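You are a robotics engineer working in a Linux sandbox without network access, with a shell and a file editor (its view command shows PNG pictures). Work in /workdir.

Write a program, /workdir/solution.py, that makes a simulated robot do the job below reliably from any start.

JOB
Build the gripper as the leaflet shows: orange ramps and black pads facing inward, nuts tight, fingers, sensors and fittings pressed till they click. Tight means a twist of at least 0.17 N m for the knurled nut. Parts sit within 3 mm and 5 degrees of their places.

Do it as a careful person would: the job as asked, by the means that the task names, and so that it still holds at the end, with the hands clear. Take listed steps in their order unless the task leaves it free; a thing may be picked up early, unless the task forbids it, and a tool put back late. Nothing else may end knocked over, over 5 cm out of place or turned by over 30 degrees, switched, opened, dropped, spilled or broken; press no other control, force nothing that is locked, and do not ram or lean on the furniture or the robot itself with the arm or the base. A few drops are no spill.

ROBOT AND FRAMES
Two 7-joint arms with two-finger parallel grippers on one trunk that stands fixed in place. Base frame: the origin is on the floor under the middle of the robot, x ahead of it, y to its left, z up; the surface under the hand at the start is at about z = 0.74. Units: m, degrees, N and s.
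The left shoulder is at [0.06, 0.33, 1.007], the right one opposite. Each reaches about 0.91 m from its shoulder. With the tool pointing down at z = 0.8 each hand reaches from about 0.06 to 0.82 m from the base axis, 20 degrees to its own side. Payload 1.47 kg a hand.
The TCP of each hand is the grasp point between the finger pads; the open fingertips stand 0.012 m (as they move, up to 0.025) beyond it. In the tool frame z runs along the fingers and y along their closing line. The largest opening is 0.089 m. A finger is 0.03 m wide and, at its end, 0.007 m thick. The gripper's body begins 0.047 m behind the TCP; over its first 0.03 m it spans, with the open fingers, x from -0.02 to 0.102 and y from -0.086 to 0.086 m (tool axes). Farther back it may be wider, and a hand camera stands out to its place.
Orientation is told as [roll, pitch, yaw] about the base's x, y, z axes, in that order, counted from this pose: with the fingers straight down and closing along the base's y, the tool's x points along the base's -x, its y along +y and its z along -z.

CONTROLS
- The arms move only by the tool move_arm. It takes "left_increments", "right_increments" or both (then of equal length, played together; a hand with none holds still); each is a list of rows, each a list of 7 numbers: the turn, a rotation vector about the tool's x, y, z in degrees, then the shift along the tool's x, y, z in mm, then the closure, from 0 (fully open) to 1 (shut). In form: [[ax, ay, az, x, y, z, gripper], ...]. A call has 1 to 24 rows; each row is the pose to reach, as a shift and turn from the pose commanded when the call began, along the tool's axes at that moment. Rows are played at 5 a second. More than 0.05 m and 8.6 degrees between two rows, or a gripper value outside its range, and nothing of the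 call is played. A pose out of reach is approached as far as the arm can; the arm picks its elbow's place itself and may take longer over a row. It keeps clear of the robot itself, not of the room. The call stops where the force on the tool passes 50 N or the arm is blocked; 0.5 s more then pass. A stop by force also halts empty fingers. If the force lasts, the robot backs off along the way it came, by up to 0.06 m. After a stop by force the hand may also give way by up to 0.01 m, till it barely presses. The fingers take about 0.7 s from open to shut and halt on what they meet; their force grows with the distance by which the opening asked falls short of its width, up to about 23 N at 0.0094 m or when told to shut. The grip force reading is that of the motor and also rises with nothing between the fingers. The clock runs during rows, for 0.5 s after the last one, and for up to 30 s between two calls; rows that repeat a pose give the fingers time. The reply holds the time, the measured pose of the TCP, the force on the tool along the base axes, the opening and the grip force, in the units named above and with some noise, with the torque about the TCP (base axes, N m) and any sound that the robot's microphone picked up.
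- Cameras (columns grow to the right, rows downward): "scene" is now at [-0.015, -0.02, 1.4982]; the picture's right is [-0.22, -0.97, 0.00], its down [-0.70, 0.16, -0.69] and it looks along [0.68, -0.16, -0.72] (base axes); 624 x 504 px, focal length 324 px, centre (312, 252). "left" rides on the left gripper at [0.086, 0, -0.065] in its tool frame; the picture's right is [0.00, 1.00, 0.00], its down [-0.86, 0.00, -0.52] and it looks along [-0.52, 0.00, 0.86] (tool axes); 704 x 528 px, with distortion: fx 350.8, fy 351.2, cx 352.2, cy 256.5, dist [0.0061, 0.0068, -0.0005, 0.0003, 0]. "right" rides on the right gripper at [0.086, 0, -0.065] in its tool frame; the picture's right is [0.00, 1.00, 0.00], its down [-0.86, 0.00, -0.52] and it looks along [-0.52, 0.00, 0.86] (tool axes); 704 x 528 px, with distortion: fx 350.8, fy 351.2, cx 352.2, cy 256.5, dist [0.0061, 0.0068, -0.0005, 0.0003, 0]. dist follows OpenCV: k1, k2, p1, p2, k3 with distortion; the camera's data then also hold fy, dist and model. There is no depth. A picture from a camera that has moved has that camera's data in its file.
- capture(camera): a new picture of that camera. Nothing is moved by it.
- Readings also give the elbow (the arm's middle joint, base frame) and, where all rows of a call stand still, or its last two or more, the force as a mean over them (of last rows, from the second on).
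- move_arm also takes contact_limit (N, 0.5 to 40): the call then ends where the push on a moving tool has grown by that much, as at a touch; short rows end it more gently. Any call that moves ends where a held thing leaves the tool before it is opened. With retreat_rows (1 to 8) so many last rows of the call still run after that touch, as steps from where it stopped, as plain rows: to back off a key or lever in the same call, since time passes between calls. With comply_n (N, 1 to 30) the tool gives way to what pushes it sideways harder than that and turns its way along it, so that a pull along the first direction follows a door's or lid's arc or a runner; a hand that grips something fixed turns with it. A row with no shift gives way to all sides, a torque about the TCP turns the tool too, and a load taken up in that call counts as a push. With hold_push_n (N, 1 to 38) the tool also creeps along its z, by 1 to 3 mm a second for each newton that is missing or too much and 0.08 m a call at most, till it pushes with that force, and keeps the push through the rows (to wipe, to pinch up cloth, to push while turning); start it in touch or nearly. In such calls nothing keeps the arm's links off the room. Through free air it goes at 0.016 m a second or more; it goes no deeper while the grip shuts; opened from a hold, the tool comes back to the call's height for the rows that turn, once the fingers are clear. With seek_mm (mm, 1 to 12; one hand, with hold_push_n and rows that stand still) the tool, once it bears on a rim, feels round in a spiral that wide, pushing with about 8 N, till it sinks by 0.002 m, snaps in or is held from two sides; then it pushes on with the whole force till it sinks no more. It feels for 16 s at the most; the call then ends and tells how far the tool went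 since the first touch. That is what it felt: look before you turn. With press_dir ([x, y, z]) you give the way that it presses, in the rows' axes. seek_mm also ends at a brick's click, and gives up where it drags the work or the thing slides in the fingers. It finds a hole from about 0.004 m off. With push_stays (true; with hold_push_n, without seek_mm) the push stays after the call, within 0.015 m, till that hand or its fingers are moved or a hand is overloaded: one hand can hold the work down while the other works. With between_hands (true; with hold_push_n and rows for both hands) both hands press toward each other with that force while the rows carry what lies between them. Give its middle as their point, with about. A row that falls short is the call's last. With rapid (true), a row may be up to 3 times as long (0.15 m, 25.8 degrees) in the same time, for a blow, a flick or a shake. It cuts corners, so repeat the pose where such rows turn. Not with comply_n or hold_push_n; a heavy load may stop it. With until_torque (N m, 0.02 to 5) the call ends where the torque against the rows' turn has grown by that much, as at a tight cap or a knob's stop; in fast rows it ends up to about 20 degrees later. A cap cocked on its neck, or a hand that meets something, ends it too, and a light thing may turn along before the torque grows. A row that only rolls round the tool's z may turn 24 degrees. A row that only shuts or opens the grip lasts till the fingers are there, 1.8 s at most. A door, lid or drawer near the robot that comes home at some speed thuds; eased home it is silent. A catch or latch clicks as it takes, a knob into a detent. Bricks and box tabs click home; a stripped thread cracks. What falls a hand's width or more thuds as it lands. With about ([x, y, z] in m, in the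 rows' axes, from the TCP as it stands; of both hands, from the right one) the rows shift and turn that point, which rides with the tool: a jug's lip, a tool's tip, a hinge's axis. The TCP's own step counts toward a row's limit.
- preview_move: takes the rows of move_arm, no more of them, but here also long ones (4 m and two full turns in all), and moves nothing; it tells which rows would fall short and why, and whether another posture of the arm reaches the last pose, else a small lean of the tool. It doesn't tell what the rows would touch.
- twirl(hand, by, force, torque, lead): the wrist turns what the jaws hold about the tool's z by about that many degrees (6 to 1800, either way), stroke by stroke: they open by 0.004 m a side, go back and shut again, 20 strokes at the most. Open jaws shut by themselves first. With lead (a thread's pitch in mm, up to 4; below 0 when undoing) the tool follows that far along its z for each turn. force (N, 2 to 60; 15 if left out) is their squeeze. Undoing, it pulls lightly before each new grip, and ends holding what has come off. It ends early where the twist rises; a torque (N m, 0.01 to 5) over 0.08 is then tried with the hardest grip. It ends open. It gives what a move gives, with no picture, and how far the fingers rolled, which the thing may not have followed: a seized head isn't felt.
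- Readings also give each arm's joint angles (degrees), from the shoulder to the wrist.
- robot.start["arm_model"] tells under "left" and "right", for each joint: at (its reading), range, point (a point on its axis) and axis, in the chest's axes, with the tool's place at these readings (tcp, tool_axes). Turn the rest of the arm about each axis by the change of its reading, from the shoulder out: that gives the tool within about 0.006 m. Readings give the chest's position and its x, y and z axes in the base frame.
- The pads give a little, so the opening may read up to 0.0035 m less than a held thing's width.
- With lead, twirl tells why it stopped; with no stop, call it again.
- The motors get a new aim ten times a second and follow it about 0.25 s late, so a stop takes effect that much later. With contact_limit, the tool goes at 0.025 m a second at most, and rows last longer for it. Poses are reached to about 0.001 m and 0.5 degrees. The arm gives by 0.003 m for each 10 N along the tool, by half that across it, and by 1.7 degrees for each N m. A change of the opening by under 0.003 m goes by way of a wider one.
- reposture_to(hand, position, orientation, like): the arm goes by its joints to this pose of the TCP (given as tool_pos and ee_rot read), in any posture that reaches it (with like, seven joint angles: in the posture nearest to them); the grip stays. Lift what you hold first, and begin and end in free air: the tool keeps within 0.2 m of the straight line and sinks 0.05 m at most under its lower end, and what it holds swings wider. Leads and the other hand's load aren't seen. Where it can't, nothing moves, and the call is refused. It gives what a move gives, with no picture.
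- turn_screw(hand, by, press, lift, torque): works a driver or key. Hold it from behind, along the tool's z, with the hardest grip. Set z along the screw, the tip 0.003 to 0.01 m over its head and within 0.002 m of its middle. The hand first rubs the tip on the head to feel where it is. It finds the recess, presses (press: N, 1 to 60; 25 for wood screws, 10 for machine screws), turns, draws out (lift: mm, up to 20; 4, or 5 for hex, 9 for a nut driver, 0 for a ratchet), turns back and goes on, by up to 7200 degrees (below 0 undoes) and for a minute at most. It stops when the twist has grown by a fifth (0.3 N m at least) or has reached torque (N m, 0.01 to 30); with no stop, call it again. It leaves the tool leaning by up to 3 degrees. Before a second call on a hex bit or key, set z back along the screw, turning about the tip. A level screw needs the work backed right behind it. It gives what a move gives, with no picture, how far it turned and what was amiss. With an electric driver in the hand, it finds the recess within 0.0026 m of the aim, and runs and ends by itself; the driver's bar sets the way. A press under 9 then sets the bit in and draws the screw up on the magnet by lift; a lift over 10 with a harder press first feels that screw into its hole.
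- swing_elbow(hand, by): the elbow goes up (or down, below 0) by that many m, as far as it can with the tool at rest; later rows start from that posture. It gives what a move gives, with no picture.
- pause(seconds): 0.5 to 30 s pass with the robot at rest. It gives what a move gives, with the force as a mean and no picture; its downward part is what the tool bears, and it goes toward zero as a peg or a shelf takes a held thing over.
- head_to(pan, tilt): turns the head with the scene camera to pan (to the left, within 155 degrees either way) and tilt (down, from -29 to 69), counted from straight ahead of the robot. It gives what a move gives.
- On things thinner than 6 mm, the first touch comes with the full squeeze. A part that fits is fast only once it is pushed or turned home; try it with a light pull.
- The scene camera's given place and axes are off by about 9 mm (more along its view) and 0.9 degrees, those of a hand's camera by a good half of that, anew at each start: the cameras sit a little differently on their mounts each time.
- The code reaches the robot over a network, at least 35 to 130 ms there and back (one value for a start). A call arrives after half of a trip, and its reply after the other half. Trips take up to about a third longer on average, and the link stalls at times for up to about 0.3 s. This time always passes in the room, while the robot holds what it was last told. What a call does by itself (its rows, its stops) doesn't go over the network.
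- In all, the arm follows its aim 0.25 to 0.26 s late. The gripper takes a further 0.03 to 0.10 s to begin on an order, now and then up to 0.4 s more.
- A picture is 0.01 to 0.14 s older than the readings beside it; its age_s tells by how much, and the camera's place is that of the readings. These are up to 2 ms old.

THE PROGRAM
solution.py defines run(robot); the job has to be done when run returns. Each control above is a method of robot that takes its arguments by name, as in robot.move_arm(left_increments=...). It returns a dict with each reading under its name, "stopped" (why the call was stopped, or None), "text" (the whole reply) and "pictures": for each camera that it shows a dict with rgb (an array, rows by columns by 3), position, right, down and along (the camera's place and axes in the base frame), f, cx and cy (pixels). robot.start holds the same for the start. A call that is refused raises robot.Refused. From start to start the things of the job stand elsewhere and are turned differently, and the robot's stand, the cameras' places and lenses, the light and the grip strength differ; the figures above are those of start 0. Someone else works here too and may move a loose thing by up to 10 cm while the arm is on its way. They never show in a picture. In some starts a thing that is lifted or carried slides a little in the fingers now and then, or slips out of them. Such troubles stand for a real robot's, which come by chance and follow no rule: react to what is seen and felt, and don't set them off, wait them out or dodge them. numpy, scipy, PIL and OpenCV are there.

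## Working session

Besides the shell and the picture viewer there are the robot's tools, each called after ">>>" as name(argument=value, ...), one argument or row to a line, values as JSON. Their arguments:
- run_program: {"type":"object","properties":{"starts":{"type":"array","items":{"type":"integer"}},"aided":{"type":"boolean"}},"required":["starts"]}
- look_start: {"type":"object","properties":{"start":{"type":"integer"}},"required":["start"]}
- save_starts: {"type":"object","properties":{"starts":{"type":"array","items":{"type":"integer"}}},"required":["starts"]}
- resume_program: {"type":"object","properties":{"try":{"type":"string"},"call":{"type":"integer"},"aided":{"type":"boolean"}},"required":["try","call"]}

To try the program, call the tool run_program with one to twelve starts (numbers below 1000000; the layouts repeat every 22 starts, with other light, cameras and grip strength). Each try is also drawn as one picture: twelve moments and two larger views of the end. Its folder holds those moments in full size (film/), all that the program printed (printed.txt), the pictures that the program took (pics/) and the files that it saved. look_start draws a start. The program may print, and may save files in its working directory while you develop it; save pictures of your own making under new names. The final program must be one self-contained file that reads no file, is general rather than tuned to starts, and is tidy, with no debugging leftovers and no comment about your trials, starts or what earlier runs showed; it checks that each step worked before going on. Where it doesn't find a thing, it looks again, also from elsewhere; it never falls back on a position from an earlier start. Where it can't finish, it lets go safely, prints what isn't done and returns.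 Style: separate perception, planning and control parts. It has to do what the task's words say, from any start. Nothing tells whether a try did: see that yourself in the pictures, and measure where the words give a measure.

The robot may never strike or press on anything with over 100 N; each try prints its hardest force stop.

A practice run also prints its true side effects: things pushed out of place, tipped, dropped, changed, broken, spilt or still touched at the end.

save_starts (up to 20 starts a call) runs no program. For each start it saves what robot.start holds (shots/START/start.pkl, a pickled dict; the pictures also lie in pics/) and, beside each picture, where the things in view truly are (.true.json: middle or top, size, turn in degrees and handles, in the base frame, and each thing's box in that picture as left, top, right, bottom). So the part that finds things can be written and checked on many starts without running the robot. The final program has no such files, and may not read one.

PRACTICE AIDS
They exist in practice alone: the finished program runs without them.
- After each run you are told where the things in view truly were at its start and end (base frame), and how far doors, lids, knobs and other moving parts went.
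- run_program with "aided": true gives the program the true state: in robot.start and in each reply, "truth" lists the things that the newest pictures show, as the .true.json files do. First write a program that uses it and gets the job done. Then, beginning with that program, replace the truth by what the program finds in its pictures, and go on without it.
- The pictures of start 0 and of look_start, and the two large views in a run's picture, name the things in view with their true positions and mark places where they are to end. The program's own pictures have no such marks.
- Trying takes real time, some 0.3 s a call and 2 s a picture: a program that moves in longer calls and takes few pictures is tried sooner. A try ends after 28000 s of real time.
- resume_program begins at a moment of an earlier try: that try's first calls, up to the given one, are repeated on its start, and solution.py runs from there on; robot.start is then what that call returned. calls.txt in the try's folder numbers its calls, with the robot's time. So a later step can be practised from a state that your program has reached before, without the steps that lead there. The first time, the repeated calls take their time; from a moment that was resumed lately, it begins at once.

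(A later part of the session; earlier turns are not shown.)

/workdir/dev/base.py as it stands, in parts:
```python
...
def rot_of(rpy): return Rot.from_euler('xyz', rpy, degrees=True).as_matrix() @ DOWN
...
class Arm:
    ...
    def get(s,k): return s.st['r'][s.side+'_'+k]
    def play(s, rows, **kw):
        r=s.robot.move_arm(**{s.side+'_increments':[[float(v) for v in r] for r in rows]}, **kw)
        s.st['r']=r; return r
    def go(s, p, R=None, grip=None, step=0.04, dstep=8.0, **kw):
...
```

View /workdir/v/all0.png

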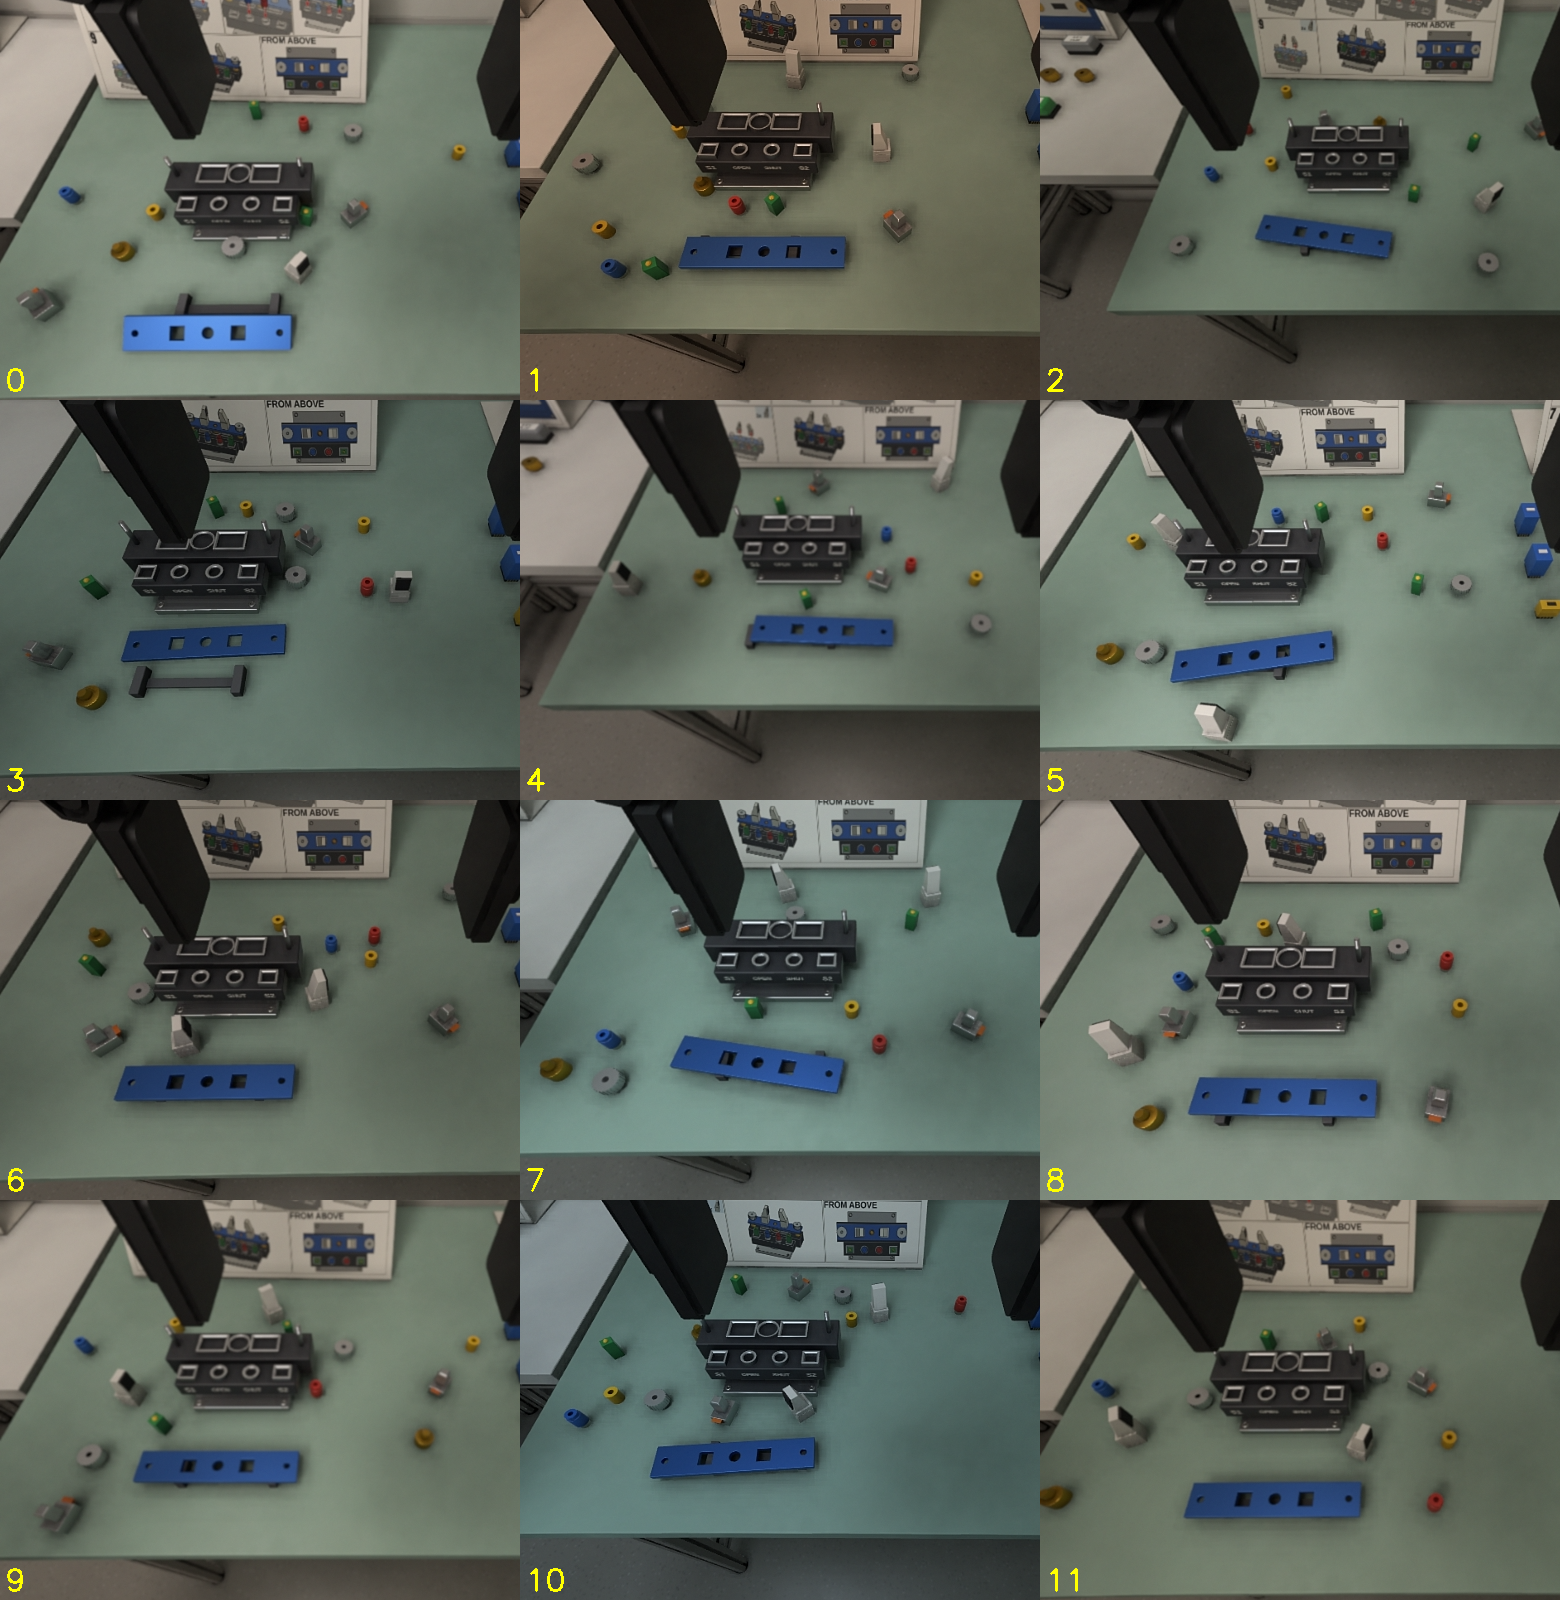

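View /workdir/v/all1.png

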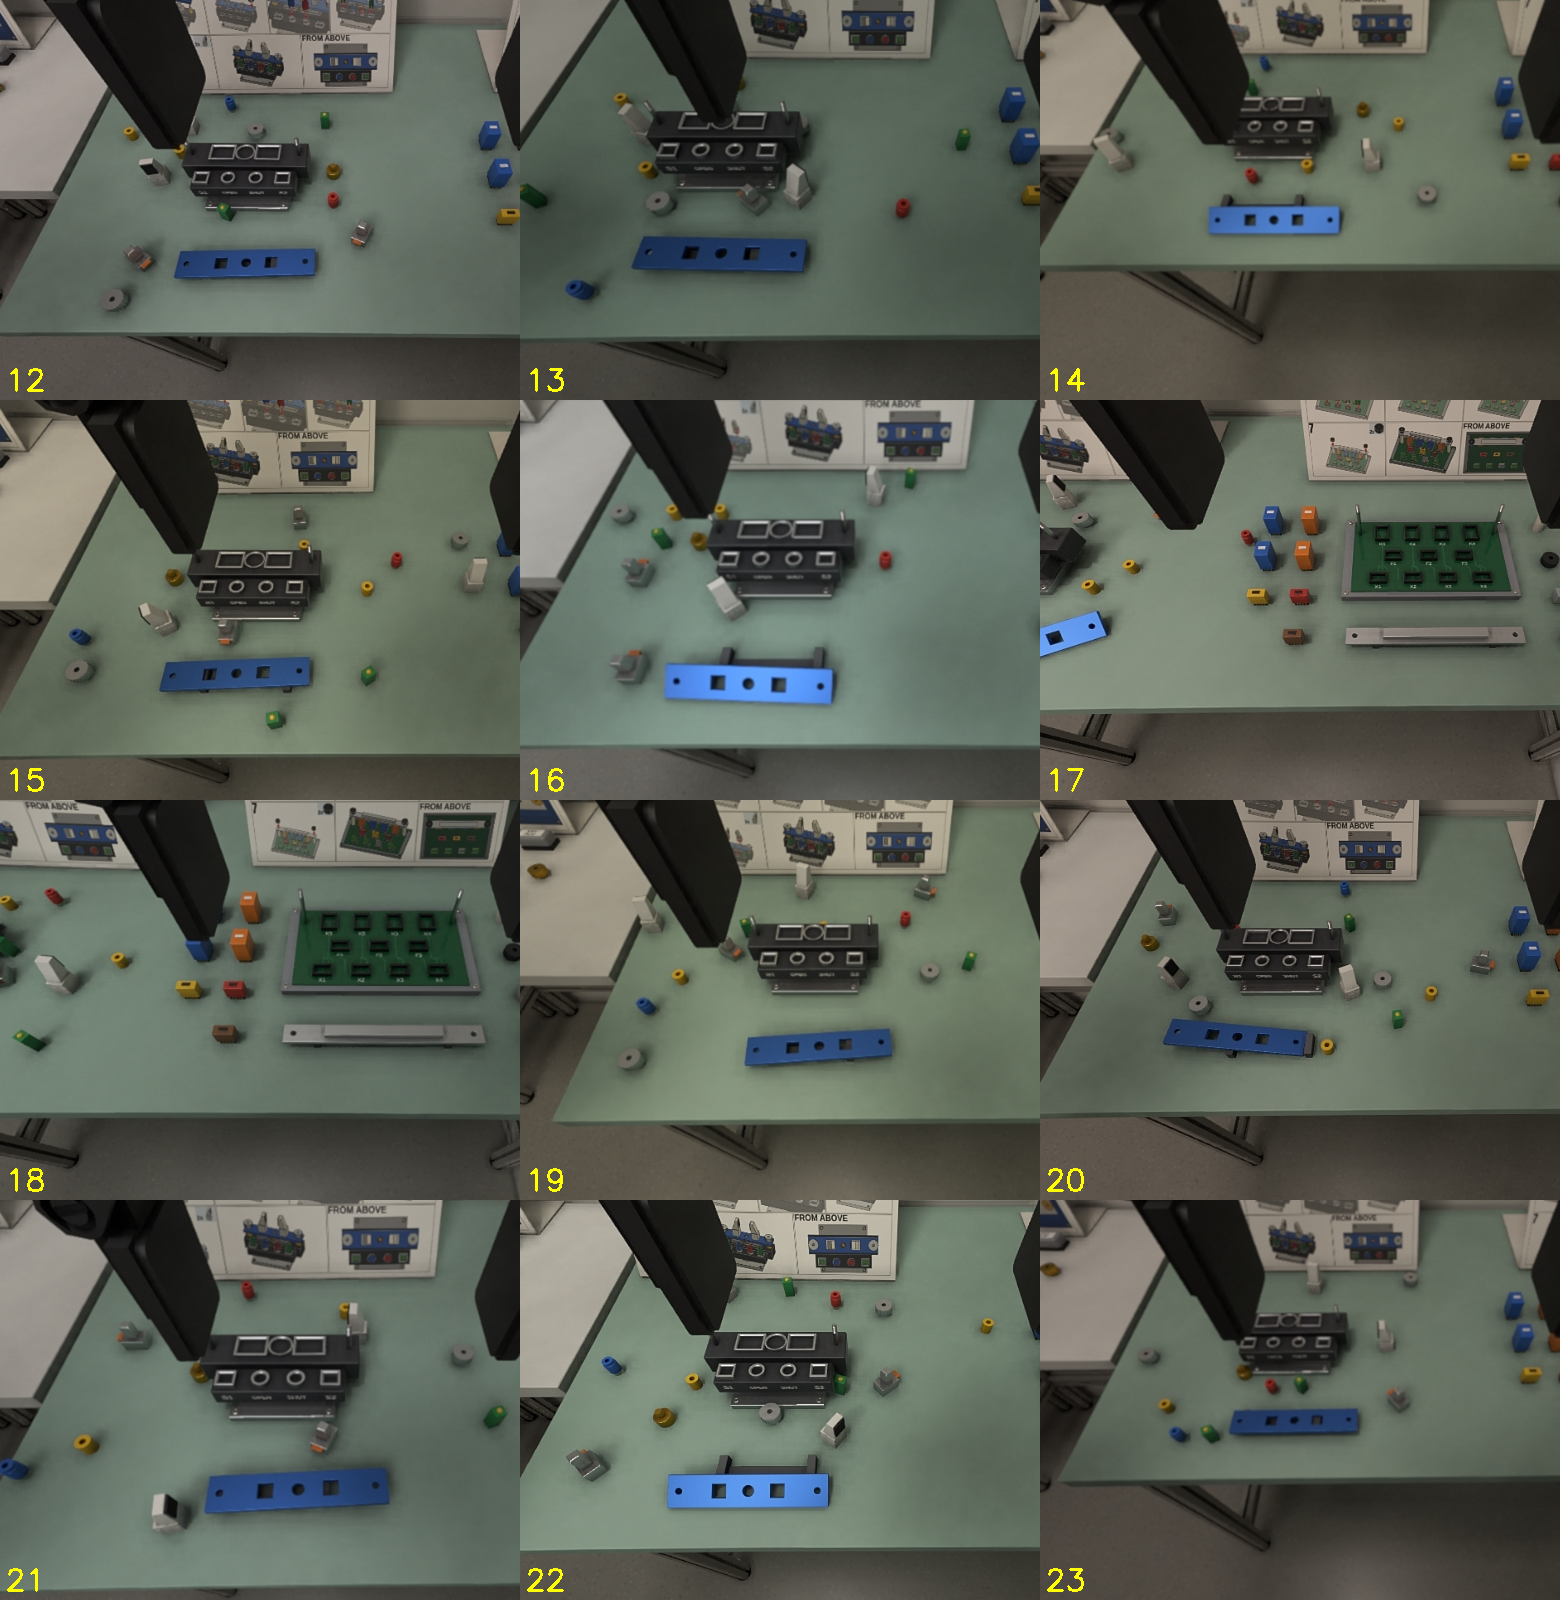

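```bash
cd /workdir; cat > dev/e2.py <<'E'
def run(robot):
    st={'r':robot.start}
    L=Arm(robot,'left',st); A=Arm(robot,'right',st)
    log=[]
    def cap(a,tag=''):
        r=robot.pause(seconds=0.5); st['r']=r
        c=robot.capture(camera=a.side)
        p=c['pictures'][a.side]
        log.append(dict(tag=tag,side=a.side,pic=p,r={k:v for k,v in r.items() if k not in('pictures','text')},truth=c.get('truth')))
    L.go([0.35,0.4,1.05])
    # settle test
    for tgt in ([0.5,-0.2,0.95],[0.55,-0.1,0.9],[0.5505,-0.1,0.9]):
        A.go(tgt,rot_of([0,0,0])); print('go',tgt,A.pos,A.get('ee_rot'))
        for k in range(3):
            st['r']=robot.pause(seconds=0.5); print('  pause',A.pos,A.get('ee_rot'),A.get('ft_force'),A.get('moment'))
        for k in range(2):
            A.go(tgt,rot_of([0,0,0])); print('  corr',A.pos,A.get('ee_rot'))
    def look(a,target,dist,yaw,pitch,tag=''):
        R=rot_of([0,pitch,yaw])
        along=R@np.array([-0.35,0,0.937]); cam=np.array(target)-dist*along
        p=cam-R@np.array([0.0868,0,-0.0647])
        r=a.go(p,R)
        print(tag,np.round(p,3),yaw,pitch,'->',a.pos,a.get('ee_rot'),r['stopped'])
        cap(a,tag)
    B=[0.61,-0.11,0.79]
    for yaw,pitch,d in [(0,0,.2),(0,15,.2),(0,-20,.2),(20,0,.2),(-30,0,.2),(-60,10,.2),(-90,0,.2),(-90,20,.2),(-120,10,.2),(-150,10,.2),(-180,20,.2),(-180,0,.2),(-220,0,.2),(-270,10,.2),(-270,-10,.2),(-180,10,.2),(-90,-20,.22),(0,-35,.22)]:
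        look(A,B,d,yaw,pitch,'body')
    # gripper views
    A.go([0.45,-0.1,1.0],rot_of([0,0,0]))
    r=L.go([0.45,0.2,1.0],rot_of([0,0,0])); 
    r=L.go([0.45,0.13,0.98],rot_of([0,-55,0])); print(L.pos,L.get('ee_rot'),r['stopped'])
    print(robot.preview_move(left_increments=[[0,0,0,0,0,0,0]])['text'])
    r=robot.reposture_to(hand='left',position=[0.45,0.10,1.06],orientation=[0,-60,-90]); st['r']=r; print(r['text'])
    for yaw in (0,-90,-45):
        A.go([0.45,-0.1,1.0],rot_of([0,0,yaw]))
        for g in (0,0.25,0.5,0.7,0.85,1.0):
            A.grip=g; A.play([[0,0,0,0,0,0,g]]*2); print(g,A.get('grip_width'),A.get('grip_force'))
            cap(L,'grip'); 
            if yaw==0: cap(A,'self')
    pickle.dump(log,open('log.pkl','wb'))
E
cat dev/base.py dev/e2.py > solution.py
```

```text
(no output)
```

>>> run_program(
  starts=[7],
  aided=true,
)

```text
start 7: the program ran to its end; ended at 151 s after 147 calls; force stops 0; side effects: none; picture: runs/005_start7/film.png
truly, at the start (base frame, m): brass piston middle [0.476, 0.085, 0.752], turned 53.0 degrees; guide bar middle [0.478, -0.128, 0.757], turned -99.0 degrees; sliding jaw middle [0.683, 0.008, 0.758], turned 23.0 degrees; spacer bush middle [0.678, -0.05, 0.748], turned -141.0 degrees; sliding jaw middle [0.526, -0.357, 0.758], turned 57.0 degrees; spacer bush middle [0.55, -0.224, 0.748], turned -173.0 degrees; gripper finger middle [0.75, -0.122, 0.766], turned -70.0 degrees; knurled nut middle [0.462, 0.024, 0.748], turned -131.0 degrees; jaw sensor middle [0.547, -0.112, 0.754], turned -86.0 degrees; blue air fitting middle [0.508, 0.038, 0.753], turned 49.0 degrees; gripper finger middle [0.742, -0.332, 0.766], turned -166.0 degrees; knurled nut middle [0.701, -0.141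, 0.748], turned 100.0 degrees; jaw sensor middle [0.689, -0.302, 0.754], turned 63.0 degrees; red air fitting middle [0.501, -0.255, 0.753], turned 40.0 degrees; yellow fuse plug middle [0.55, -0.51, 0.753], turned -90.0 degrees; blue relay middle [0.62, -0.51, 0.76], turned -90.0 degrees
truly, at the end (base frame, m): brass piston middle [0.476, 0.085, 0.752], turned 53.0 degrees; guide bar middle [0.478, -0.128, 0.757], turned -99.0 degrees; sliding jaw middle [0.683, 0.008, 0.758], turned 23.0 degrees; spacer bush middle [0.678, -0.05, 0.748], turned -141.0 degrees; sliding jaw middle [0.526, -0.357, 0.758], turned 57.0 degrees; spacer bush middle [0.55, -0.224, 0.748], turned -173.0 degrees; gripper finger middle [0.75, -0.122, 0.766], turned -70.0 degrees; knurled nut middle [0.462, 0.024, 0.748], turned -131.0 degrees; jaw sensor middle [0.547, -0.112, 0.754], turned -86.0 degrees; blue air fitting middle [0.508, 0.038, 0.753], turned 49.0 degrees; gripper finger middle [0.742, -0.332, 0.766], turned -166.0 degrees; knurled nut middle [0.701, -0.141, 0.748], turned 100.0 degrees; jaw sensor middle [0.689, -0.302, 0.754], turned 63.0 degrees; red air fitting middle [0.501, -0.255, 0.753], turned 40.0 degrees
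5  0.9052] [0.1, 13.6, -0.2] None
body [ 0.584 -0.11   0.911] 0 -20 -> [ 0.5844 -0.1104  0.9113] [-0.1, -20.0, -0.3] None
body [ 0.626 -0.104  0.913] 20 0 -> [ 0.625  -0.1034  0.9127] [0.1, 0.1, 20.3] None
body [ 0.625 -0.118  0.913] -30 0 -> [ 0.6254 -0.1185  0.9124] [0.4, 0.1, -30.3] None
body [ 0.629 -0.143  0.908] -60 10 -> [ 0.6293 -0.1427  0.9089] [-0.1, 9.8, -60.0] None
body [ 0.61  -0.127  0.913] -90 0 -> [ 0.6092 -0.127   0.9135] [0.1, -0.3, -89.9] None
body [ 0.61  -0.168  0.9  ] -90 20 -> [ 0.6098 -0.1681  0.8987] [-0.1, 20.2, -90.0] None
body [ 0.591 -0.143  0.908] -120 10 -> [ 0.5914 -0.1419  0.909 ] [0.0, 9.9, -120.5] None
body [ 0.577 -0.129  0.908] -150 10 -> [ 0.5765 -0.1289  0.9077] [0.0, 9.9, -150.0] None
body [ 0.552 -0.11   0.9  ] -180 20 -> [ 0.5533 -0.1097  0.8993] [-0.2, 20.4, 179.8] None
body [ 0.593 -0.11   0.913] -180 0 -> [ 0.5936 -0.1106  0.9128] [0.2, -0.4, -180.0] None
body [ 0.597 -0.099  0.913] -220 0 -> [ 0.5966 -0.099   0.9124] [-0.2, -0.1, 139.7] None
body [ 0.61  -0.072  0.908] -270 10 -> [ 0.6108 -0.0728  0.9085] [-0.1, 10.0, 90.1] None
body [ 0.61  -0.115  0.914] -270 -10 -> [ 0.6099 -0.1148  0.9137] [0.1, -9.8, 89.8] None
body [ 0.572 -0.11   0.908] -180 10 -> [ 0.5723 -0.1107  0.9075] [-0.4, 10.1, -179.7] None
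body [ 0.61  -0.071  0.926] -90 -20 -> [ 0.6102 -0.0709  0.9271] [0.0, -19.9, -90.0] None
body [ 0.537 -0.11   0.911] 0 -35 -> [ 0.5367 -0.1097  0.9118] [0.1, -34.9, 0.1] None
[0.4511 0.1285 0.9802] [-0.3, -54.8, 0.1] None
every row is in reach
time: 90.1
left_tool_pos: [0.4501, 0.1, 1.0604]
left_ee_rot: [0.0, -59.9, -90.2]
left_ft_force: [0.2, 0.0, 0.1]
left_moment: [0.03, 0.0, 0.03]
left_grip_width: 0.0888
left_grip_force: 0.1
left_joint angles: [37.8, -15.5, -28.8, 132.3, 59.3, 65.3, 70.3]
left_elbow: [0.0506, 0.3707, 1.3]
right_tool_pos: [0.4493, -0.1003, 0.9994]
right_ee_rot: [-0.2, 0.1, 0.1]
right_ft_force: [0.2, -0.8, -0.9]
right_moment: [0.0, 0.02, 0.01]
right_grip_width: 0.0889
right_grip_force: 0.1
right_joint angles: [136.6, -66.5, -67.1, 110.9, -59.4, 101.2, -104.8]
right_elbow: [0.2818, -0.4729, 1.1425]
chest position: [0.0001, -0.0001, 1.007]
chest axes: [[1.0, 0.0, 0.0], [0.0, 1.0, 0.0], [0.0, 0.0, 1.0]]
head pan, tilt: [-8.7, 50.2]
0 0.0889 0.1
0.25 0.0667 0.0
0.5 0.0445 0.0
0.7 0.0267 0.1
0.85 0.0128 0.0
1.0 0.0 20.2
0 0.0886 0.0
0.25 0.0666 0.2
0.5 0.0447 0.2
0.7 0.0267 0.0
0.85 0.0134 0.1
1.0 0.0 20.4
0 0.0888 0.2
0.25 0.0667 0.0
0.5 0.0448 0.1
0.7 0.0265 0.0
0.85 0.0135 0.1
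1.0 0.0002 19.7
```

```bash
cd /workdir; head -22 runs/005_start7/printed.txt; ls runs/005_start7; python3 - <<'E'
import pickle,cv2,numpy as np
log=pickle.load(open('runs/005_start7/log.pkl','rb'))
from scipy.spatial.transform import Rotation as Rot
import sys; sys.path.insert(0,'dev')
from base import *
for e in log[:20]:
    s=e['side'];p=e['pic'];R=rot_of(e['r'][s+'_ee_rot']);t=np.array(e['r'][s+'_tool_pos'])
    C=np.array([p['right'],p['down'],p['along']]).T
    print(s,np.round(R.T@(p['position']-t),4),np.round(Rot.from_matrix(R.T@C).as_euler('xyz',degrees=True),2),p['f'],p['fy'],p['cx'],p['cy'],p['dist'],p['age_s'])
ims=[e['pic']['rgb'][::-1,::-1,::-1] for e in log if e['tag']=='body']
cv2.imwrite('v/body.png',cv2.resize(np.vstack([np.hstack(ims[i:i+3]) for i in range(0,18,3)]),None,fx=.6,fy=.6,interpolation=cv2.INTER_AREA))
ims=[e['pic']['rgb'][::-1,::-1,::-1] for e in log if e['tag']=='grip']
cv2.imwrite('v/grip.png',cv2.resize(np.vstack([np.hstack(ims[i:i+3]) for i in range(0,18,3)]),None,fx=.6,fy=.6,interpolation=cv2.INTER_AREA))
E
```

```text
go [0.5, -0.2, 0.95] [ 0.5004 -0.2003  0.9517] [-0.1, 0.2, -0.1]
  pause [ 0.5    -0.2003  0.9515] [0.0, 0.0, -0.1] [-0.1, 0.4, -0.2] [0.02, 0.01, -0.02]
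  pause [ 0.5001 -0.2003  0.9515] [0.0, 0.0, -0.1] [-0.2, 0.4, -1.3] [-0.01, 0.0, -0.01]
  pause [ 0.5001 -0.2003  0.9515] [0.0, 0.0, -0.1] [0.7, -0.3, -1.0] [0.01, -0.01, 0.0]
  corr [ 0.5004 -0.2005  0.9491] [0.0, 0.1, -0.1]
  corr [ 0.5001 -0.1989  0.9497] [0.0, 0.1, 0.4]
go [0.55, -0.1, 0.9] [ 0.5502 -0.0993  0.8994] [-0.1, -0.1, 0.0]
  pause [ 0.5498 -0.0995  0.8993] [0.0, -0.2, 0.0] [-0.1, -0.7, -0.2] [-0.04, 0.0, -0.01]
  pause [ 0.5498 -0.0995  0.8993] [0.0, -0.2, 0.0] [0.0, -0.1, -0.1] [0.0, 0.0, 0.03]
  pause [ 0.5498 -0.0995  0.8993] [0.0, -0.2, 0.0] [-0.5, 0.5, -1.0] [-0.02, 0.0, -0.01]
  corr [ 0.5507 -0.1011  0.9005] [0.0, -0.3, 0.0]
  corr [ 0.5501 -0.0998  0.9002] [0.0, 0.3, 0.0]
go [0.5505, -0.1, 0.9] [ 0.5501 -0.0998  0.9002] [0.1, 0.2, 0.0]
  pause [ 0.5501 -0.0998  0.9002] [0.1, 0.2, 0.0] [0.2, -0.6, 0.2] [-0.01, -0.01, 0.02]
  pause [ 0.5501 -0.0998  0.9002] [0.1, 0.2, 0.0] [-0.3, -0.7, -0.9] [-0.01, 0.0, -0.02]
  pause [ 0.5501 -0.0998  0.9002] [0.1, 0.2, 0.0] [0.4, 0.0, 0.5] [-0.04, 0.03, 0.02]
  corr [ 0.5501 -0.0997  0.8997] [0.0, -0.3, 0.0]
  corr [ 0.551  -0.1006  0.8995] [0.1, 0.3, 0.0]
body [ 0.627 -0.11   0.913] 0 0 -> [ 0.6253 -0.1105  0.9128] [0.0, -0.1, 0.0] None
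body [ 0.658 -0.11   0.904] 0 15 -> [ 0.6555 -0.1105  0.9052] [0.1, 13.6, -0.2] None
body [ 0.584 -0.11   0.911] 0 -20 -> [ 0.5844 -0.1104  0.9113] [-0.1, -20.0, -0.3] None
body [ 0.626 -0.104  0.913] 20 0 -> [ 0.625  -0.1034  0.9127] [0.1, 0.1, 20.3] None
calls.txt
film
film.png
log.pkl
pics
printed.txt
solution.py
right [ 0.0867 -0.0006 -0.0649] [-31.04   0.    90.02] 350.8 351.2 352.2 256.5 [ 0.0061  0.0068 -0.0005  0.0003  0.    ] 0.028
right [ 0.0868 -0.0005 -0.0646] [-31.07  -0.    89.98] 350.8 351.2 352.2 256.5 [ 0.0061  0.0068 -0.0005  0.0003  0.    ] 0.015
right [ 0.0866 -0.0003 -0.0652] [-3.107e+01 -4.000e-02  8.998e+01] 350.8 351.2 352.2 256.5 [ 0.0061  0.0068 -0.0005  0.0003  0.    ] 0.028
right [ 0.087  -0.0003 -0.0648] [-3.109e+01 -5.000e-02  8.997e+01] 350.8 351.2 352.2 256.5 [ 0.0061  0.0068 -0.0005  0.0003  0.    ] 0.034
right [ 0.0866 -0.0008 -0.0651] [-3.115e+01 -7.000e-02  8.995e+01] 350.8 351.2 352.2 256.5 [ 0.0061  0.0068 -0.0005  0.0003  0.    ] 0.043
right [ 0.0864 -0.0006 -0.0651] [-3.115e+01 -5.000e-02  9.001e+01] 350.8 351.2 352.2 256.5 [ 0.0061  0.0068 -0.0005  0.0003  0.    ] 0.023
right [ 0.0858 -0.0006 -0.0648] [-3.117e+01 -7.000e-02  9.001e+01] 350.8 351.2 352.2 256.5 [ 0.0061  0.0068 -0.0005  0.0003  0.    ] 0.019
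right [ 0.0857 -0.0004 -0.0653] [-3.123e+01 -5.000e-02  8.998e+01] 350.8 351.2 352.2 256.5 [ 0.0061  0.0068 -0.0005  0.0003  0.    ] 0.039
right [ 0.0854 -0.     -0.0651] [-3.119e+01 -6.000e-02  8.993e+01] 350.8 351.2 352.2 256.5 [ 0.0061  0.0068 -0.0005  0.0003  0.    ] 0.022
right [ 0.0856  0.0001 -0.0651] [-3.118e+01 -5.000e-02  8.997e+01] 350.8 351.2 352.2 256.5 [ 0.0061  0.0068 -0.0005  0.0003  0.    ] 0.032
right [ 0.086   0.0006 -0.0651] [-3.124e+01  7.000e-02  8.997e+01] 350.8 351.2 352.2 256.5 [ 0.0061  0.0068 -0.0005  0.0003  0.    ] 0.029
right [ 0.0859  0.0005 -0.0649] [-31.23  -0.    89.92] 350.8 351.2 352.2 256.5 [ 0.0061  0.0068 -0.0005  0.0003  0.    ] 0.025
right [ 0.0865  0.0007 -0.0652] [-31.18   0.11  89.93] 350.8 351.2 352.2 256.5 [ 0.0061  0.0068 -0.0005  0.0003  0.    ] 0.038
right [ 0.0868  0.0003 -0.0649] [-31.09   0.09  89.97] 350.8 351.2 352.2 256.5 [ 0.0061  0.0068 -0.0005  0.0003  0.    ] 0.017
right [ 0.087   0.0006 -0.0649] [-3.115e+01  6.000e-02  8.993e+01] 350.8 351.2 352.2 256.5 [ 0.0061  0.0068 -0.0005  0.0003  0.    ] 0.027
right [ 0.0857  0.0009 -0.0653] [-31.15   0.    89.94] 350.8 351.2 352.2 256.5 [ 0.0061  0.0068 -0.0005  0.0003  0.    ] 0.014
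right [ 0.0857 -0.0005 -0.0647] [-3.114e+01 -1.000e-02  8.990e+01] 350.8 351.2 352.2 256.5 [ 0.0061  0.0068 -0.0005  0.0003  0.    ] 0.042
right [ 0.0868 -0.0006 -0.0654] [-3.105e+01  4.000e-02  8.994e+01] 350.8 351.2 352.2 256.5 [ 0.0061  0.0068 -0.0005  0.0003  0.    ] 0.043
left [ 0.0861 -0.0002 -0.064 ] [-3.114e+01 -6.000e-02  8.994e+01] 350.8 351.2 352.2 256.5 [ 0.0061  0.0068 -0.0005  0.0003  0.    ] 0.019
right [ 0.087  -0.0003 -0.0651] [-3.110e+01 -7.000e-02  8.992e+01] 350.8 351.2 352.2 256.5 [ 0.0061  0.0068 -0.0005  0.0003  0.    ] 0.034
```

View /workdir/v/body.png

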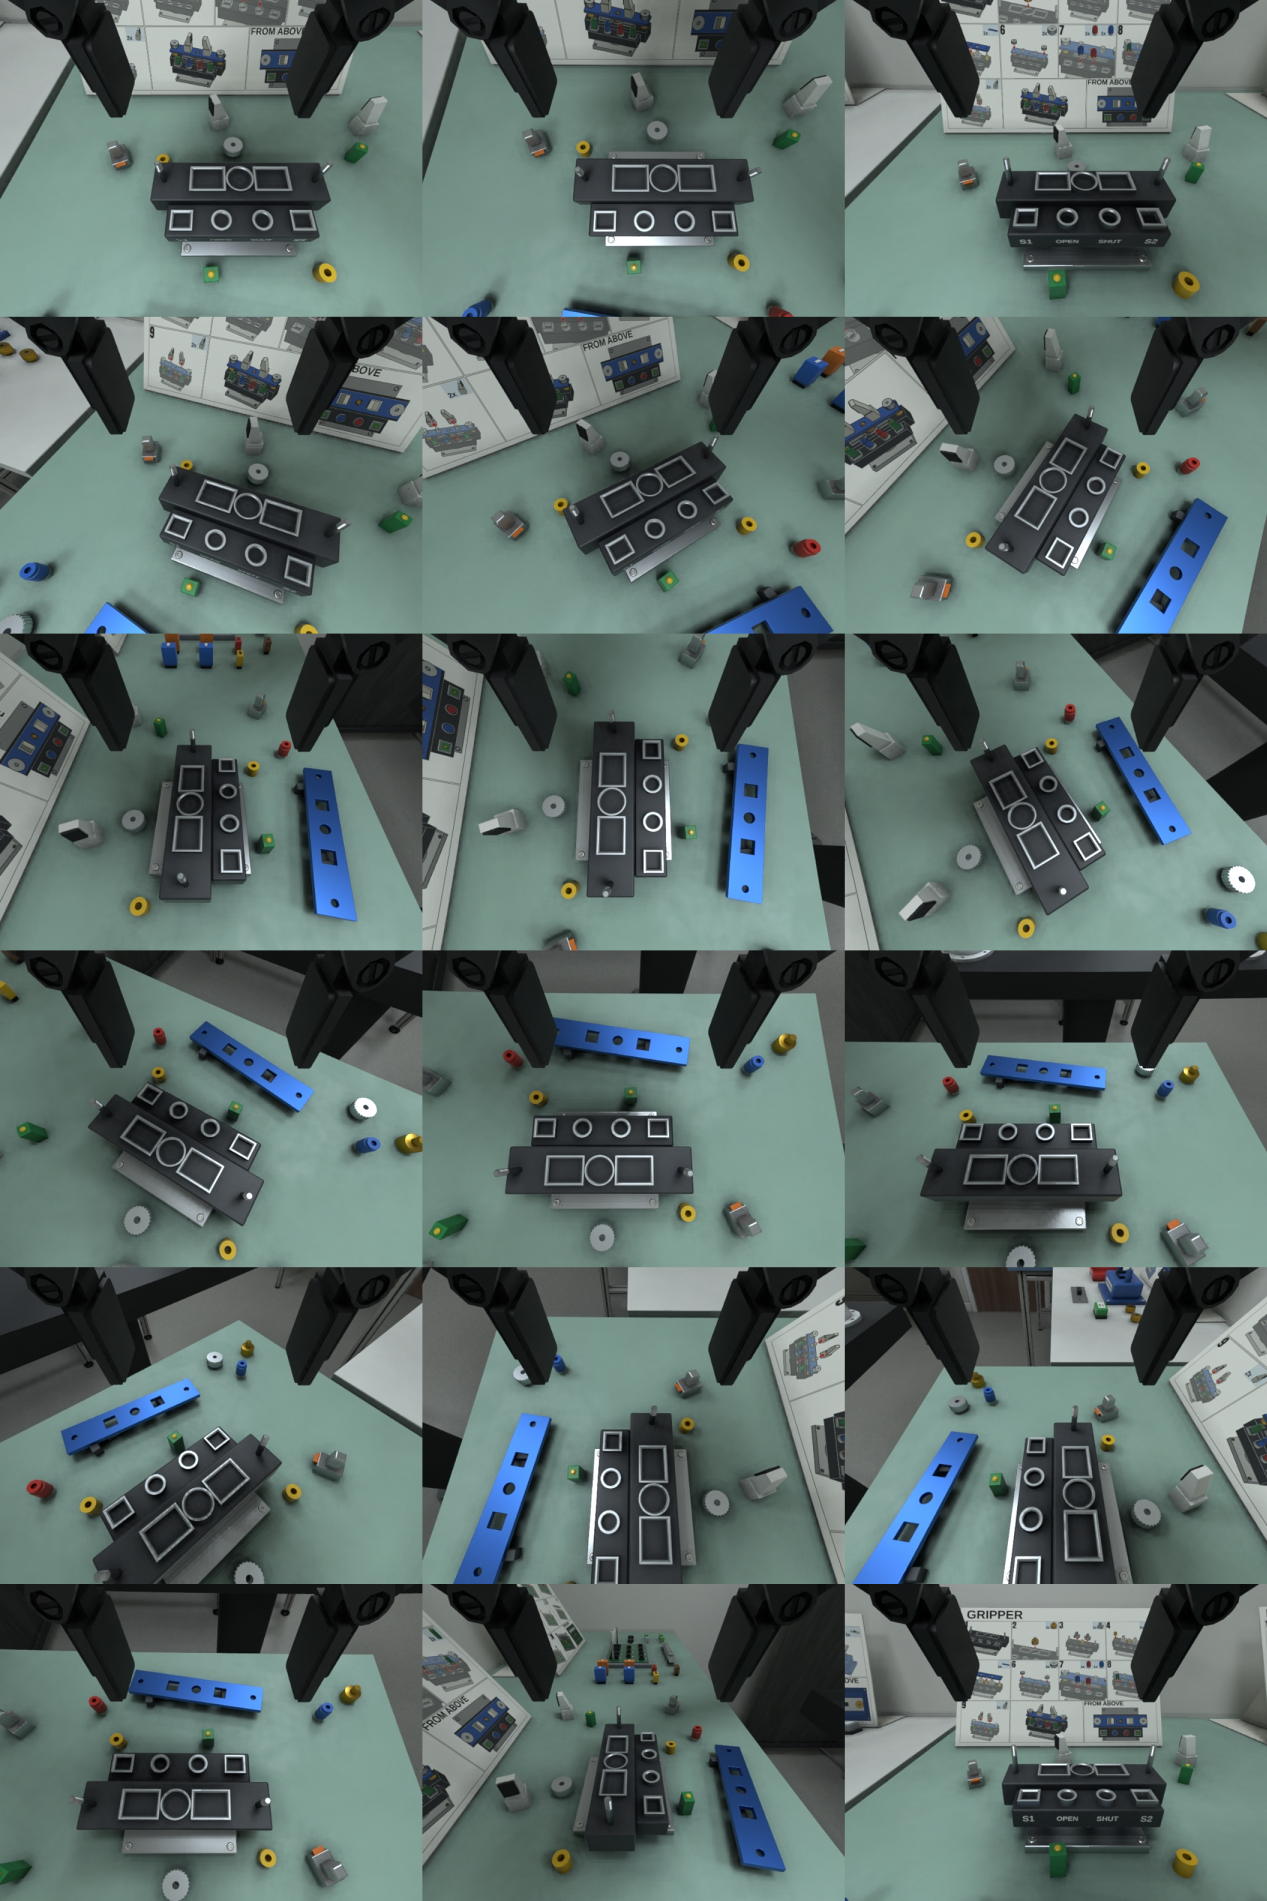

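View /workdir/v/grip.png

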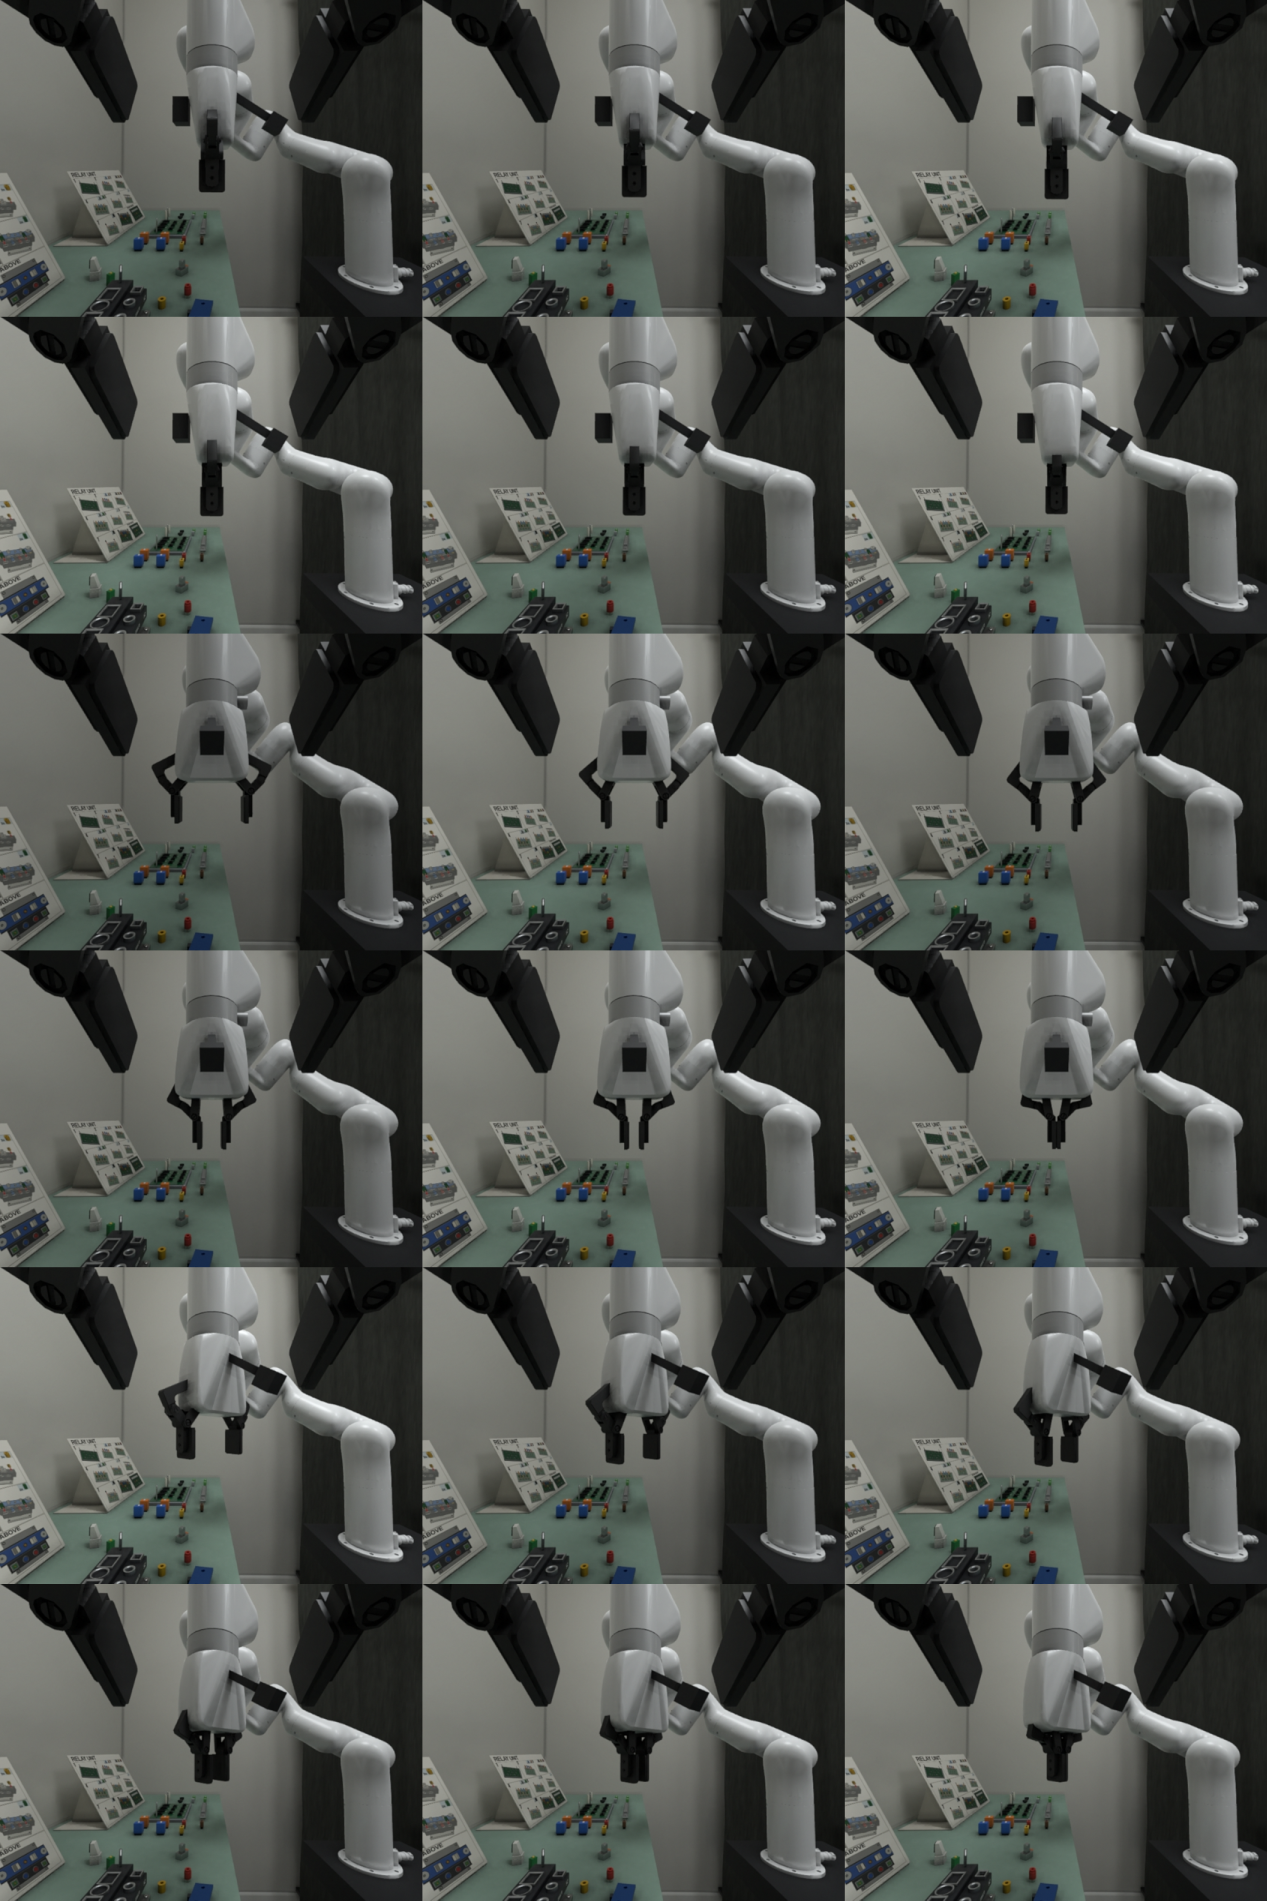

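```bash
cd /workdir; cat > dev/e3.py <<'E'
def run(robot):
    st={'r':robot.start}
    A=Arm(robot,'right',st)
    A.go([0.6,-0.1,0.9],rot_of([0,0,0]))
    def show(t): print(t,np.round((A.pos-[0.6,-0.1,0.9])*1000,1),A.get('ee_rot'),A.get('joint angles'),round(st['r']['time'],1))
    show('start')
    for k in range(3): A.play([[0]*7]); show('zero')
    for k in range(6): A.play([[0,0,0,0.2,0,0,0]]); show('x-0.2')
    for k in range(6): A.play([[0,0,0,-0.2,0,0,0]]); show('x+0.2')
    for k in range(4): A.play([[0,0,0,0,1,0,0]]); show('y+1')
    for k in range(4): A.play([[0,0,0,0,-1,0,0]]); show('y-1')
    for k in range(4): A.play([[0,0,0,0,0,5,0]]); show('z-5')
    for k in range(4): A.play([[0,0,0,0,0,-5,0]]); show('z+5')
    for k in range(4): A.play([[0,0,0,0,0,5,0]]*5); show('z-5 long')
    for k in range(4): A.play([[0,0,0,0,0,-5,0]]*5); show('z+5 long')
    for k in range(4): A.play([[0,0,0,0,0,5,0]],contact_limit=5); show('z-5 cl')
    for k in range(4): A.play([[0,0,0,0,0,-5,0]],contact_limit=5); show('z+5 cl')
    for k in range(3):
        A.play([[0,0,0,30,0,0,0]]); show('x-30')
        A.play([[0,0,0,-30,0,0,0]]); show('x+30')
    for k in range(3):
        A.play([[0,0,0,0,30,0,0]]); show('y+30')
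        A.play([[0,0,0,0,-30,0,0]]); show('y-30')
E
cat dev/base.py dev/e3.py > solution.py
python3 - <<'E'
import pickle,cv2,numpy as np,sys
sys.path.insert(0,'dev')
from base import *
log=pickle.load(open('runs/005_start7/log.pkl','rb'))
g=[e for e in log if e['tag']=='grip']
def ortho(e,axis):
    p=e['pic'];R=rot_of(e['r']['right_ee_rot']);t=np.array(e['r']['right_tool_pos'])
    s=0.0004
    a,z=np.meshgrid(np.arange(-.12,.12,s),np.arange(-.17,.04,s))
    P=t+a[...,None]*R[:,axis]+z[...,None]*R[:,2]
    C=np.array([p['right'],p['down'],p['along']]);q=(P-p['position'])@C.T
    u=q[...,0]/q[...,2]*p['f']+p['cx'];v=q[...,1]/q[...,2]*p['fy']+p['cy']
    im=cv2.remap(p['rgb'][...,::-1],u.astype('f'),v.astype('f'),cv2.INTER_CUBIC)
    im=(255*(im/255.)**.55).astype('u1')
    for k in range(-12,12,2):
        x=int((k/100+.12)/s);cv2.line(im,(x,0),(x,600),(0,0,255) if k==0 else (255,200,0),1);cv2.putText(im,str(k*10),(x,12),0,.35,(0,0,0))
    for k in range(-16,4,2):
        y=int((k/100+.17)/s);cv2.line(im,(0,y),(600,y),(0,0,255) if k==0 else (255,200,0),1);cv2.putText(im,str(k*10),(0,y),0,.35,(0,0,0))
    return im
cv2.imwrite('v/g.png',np.vstack([np.hstack([ortho(g[0],0),ortho(g[6],1),ortho(g[7],1)]),np.hstack([ortho(g[4],0),ortho(g[8],1),ortho(g[9],1)])]))
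E
```

```text
(no output)
```

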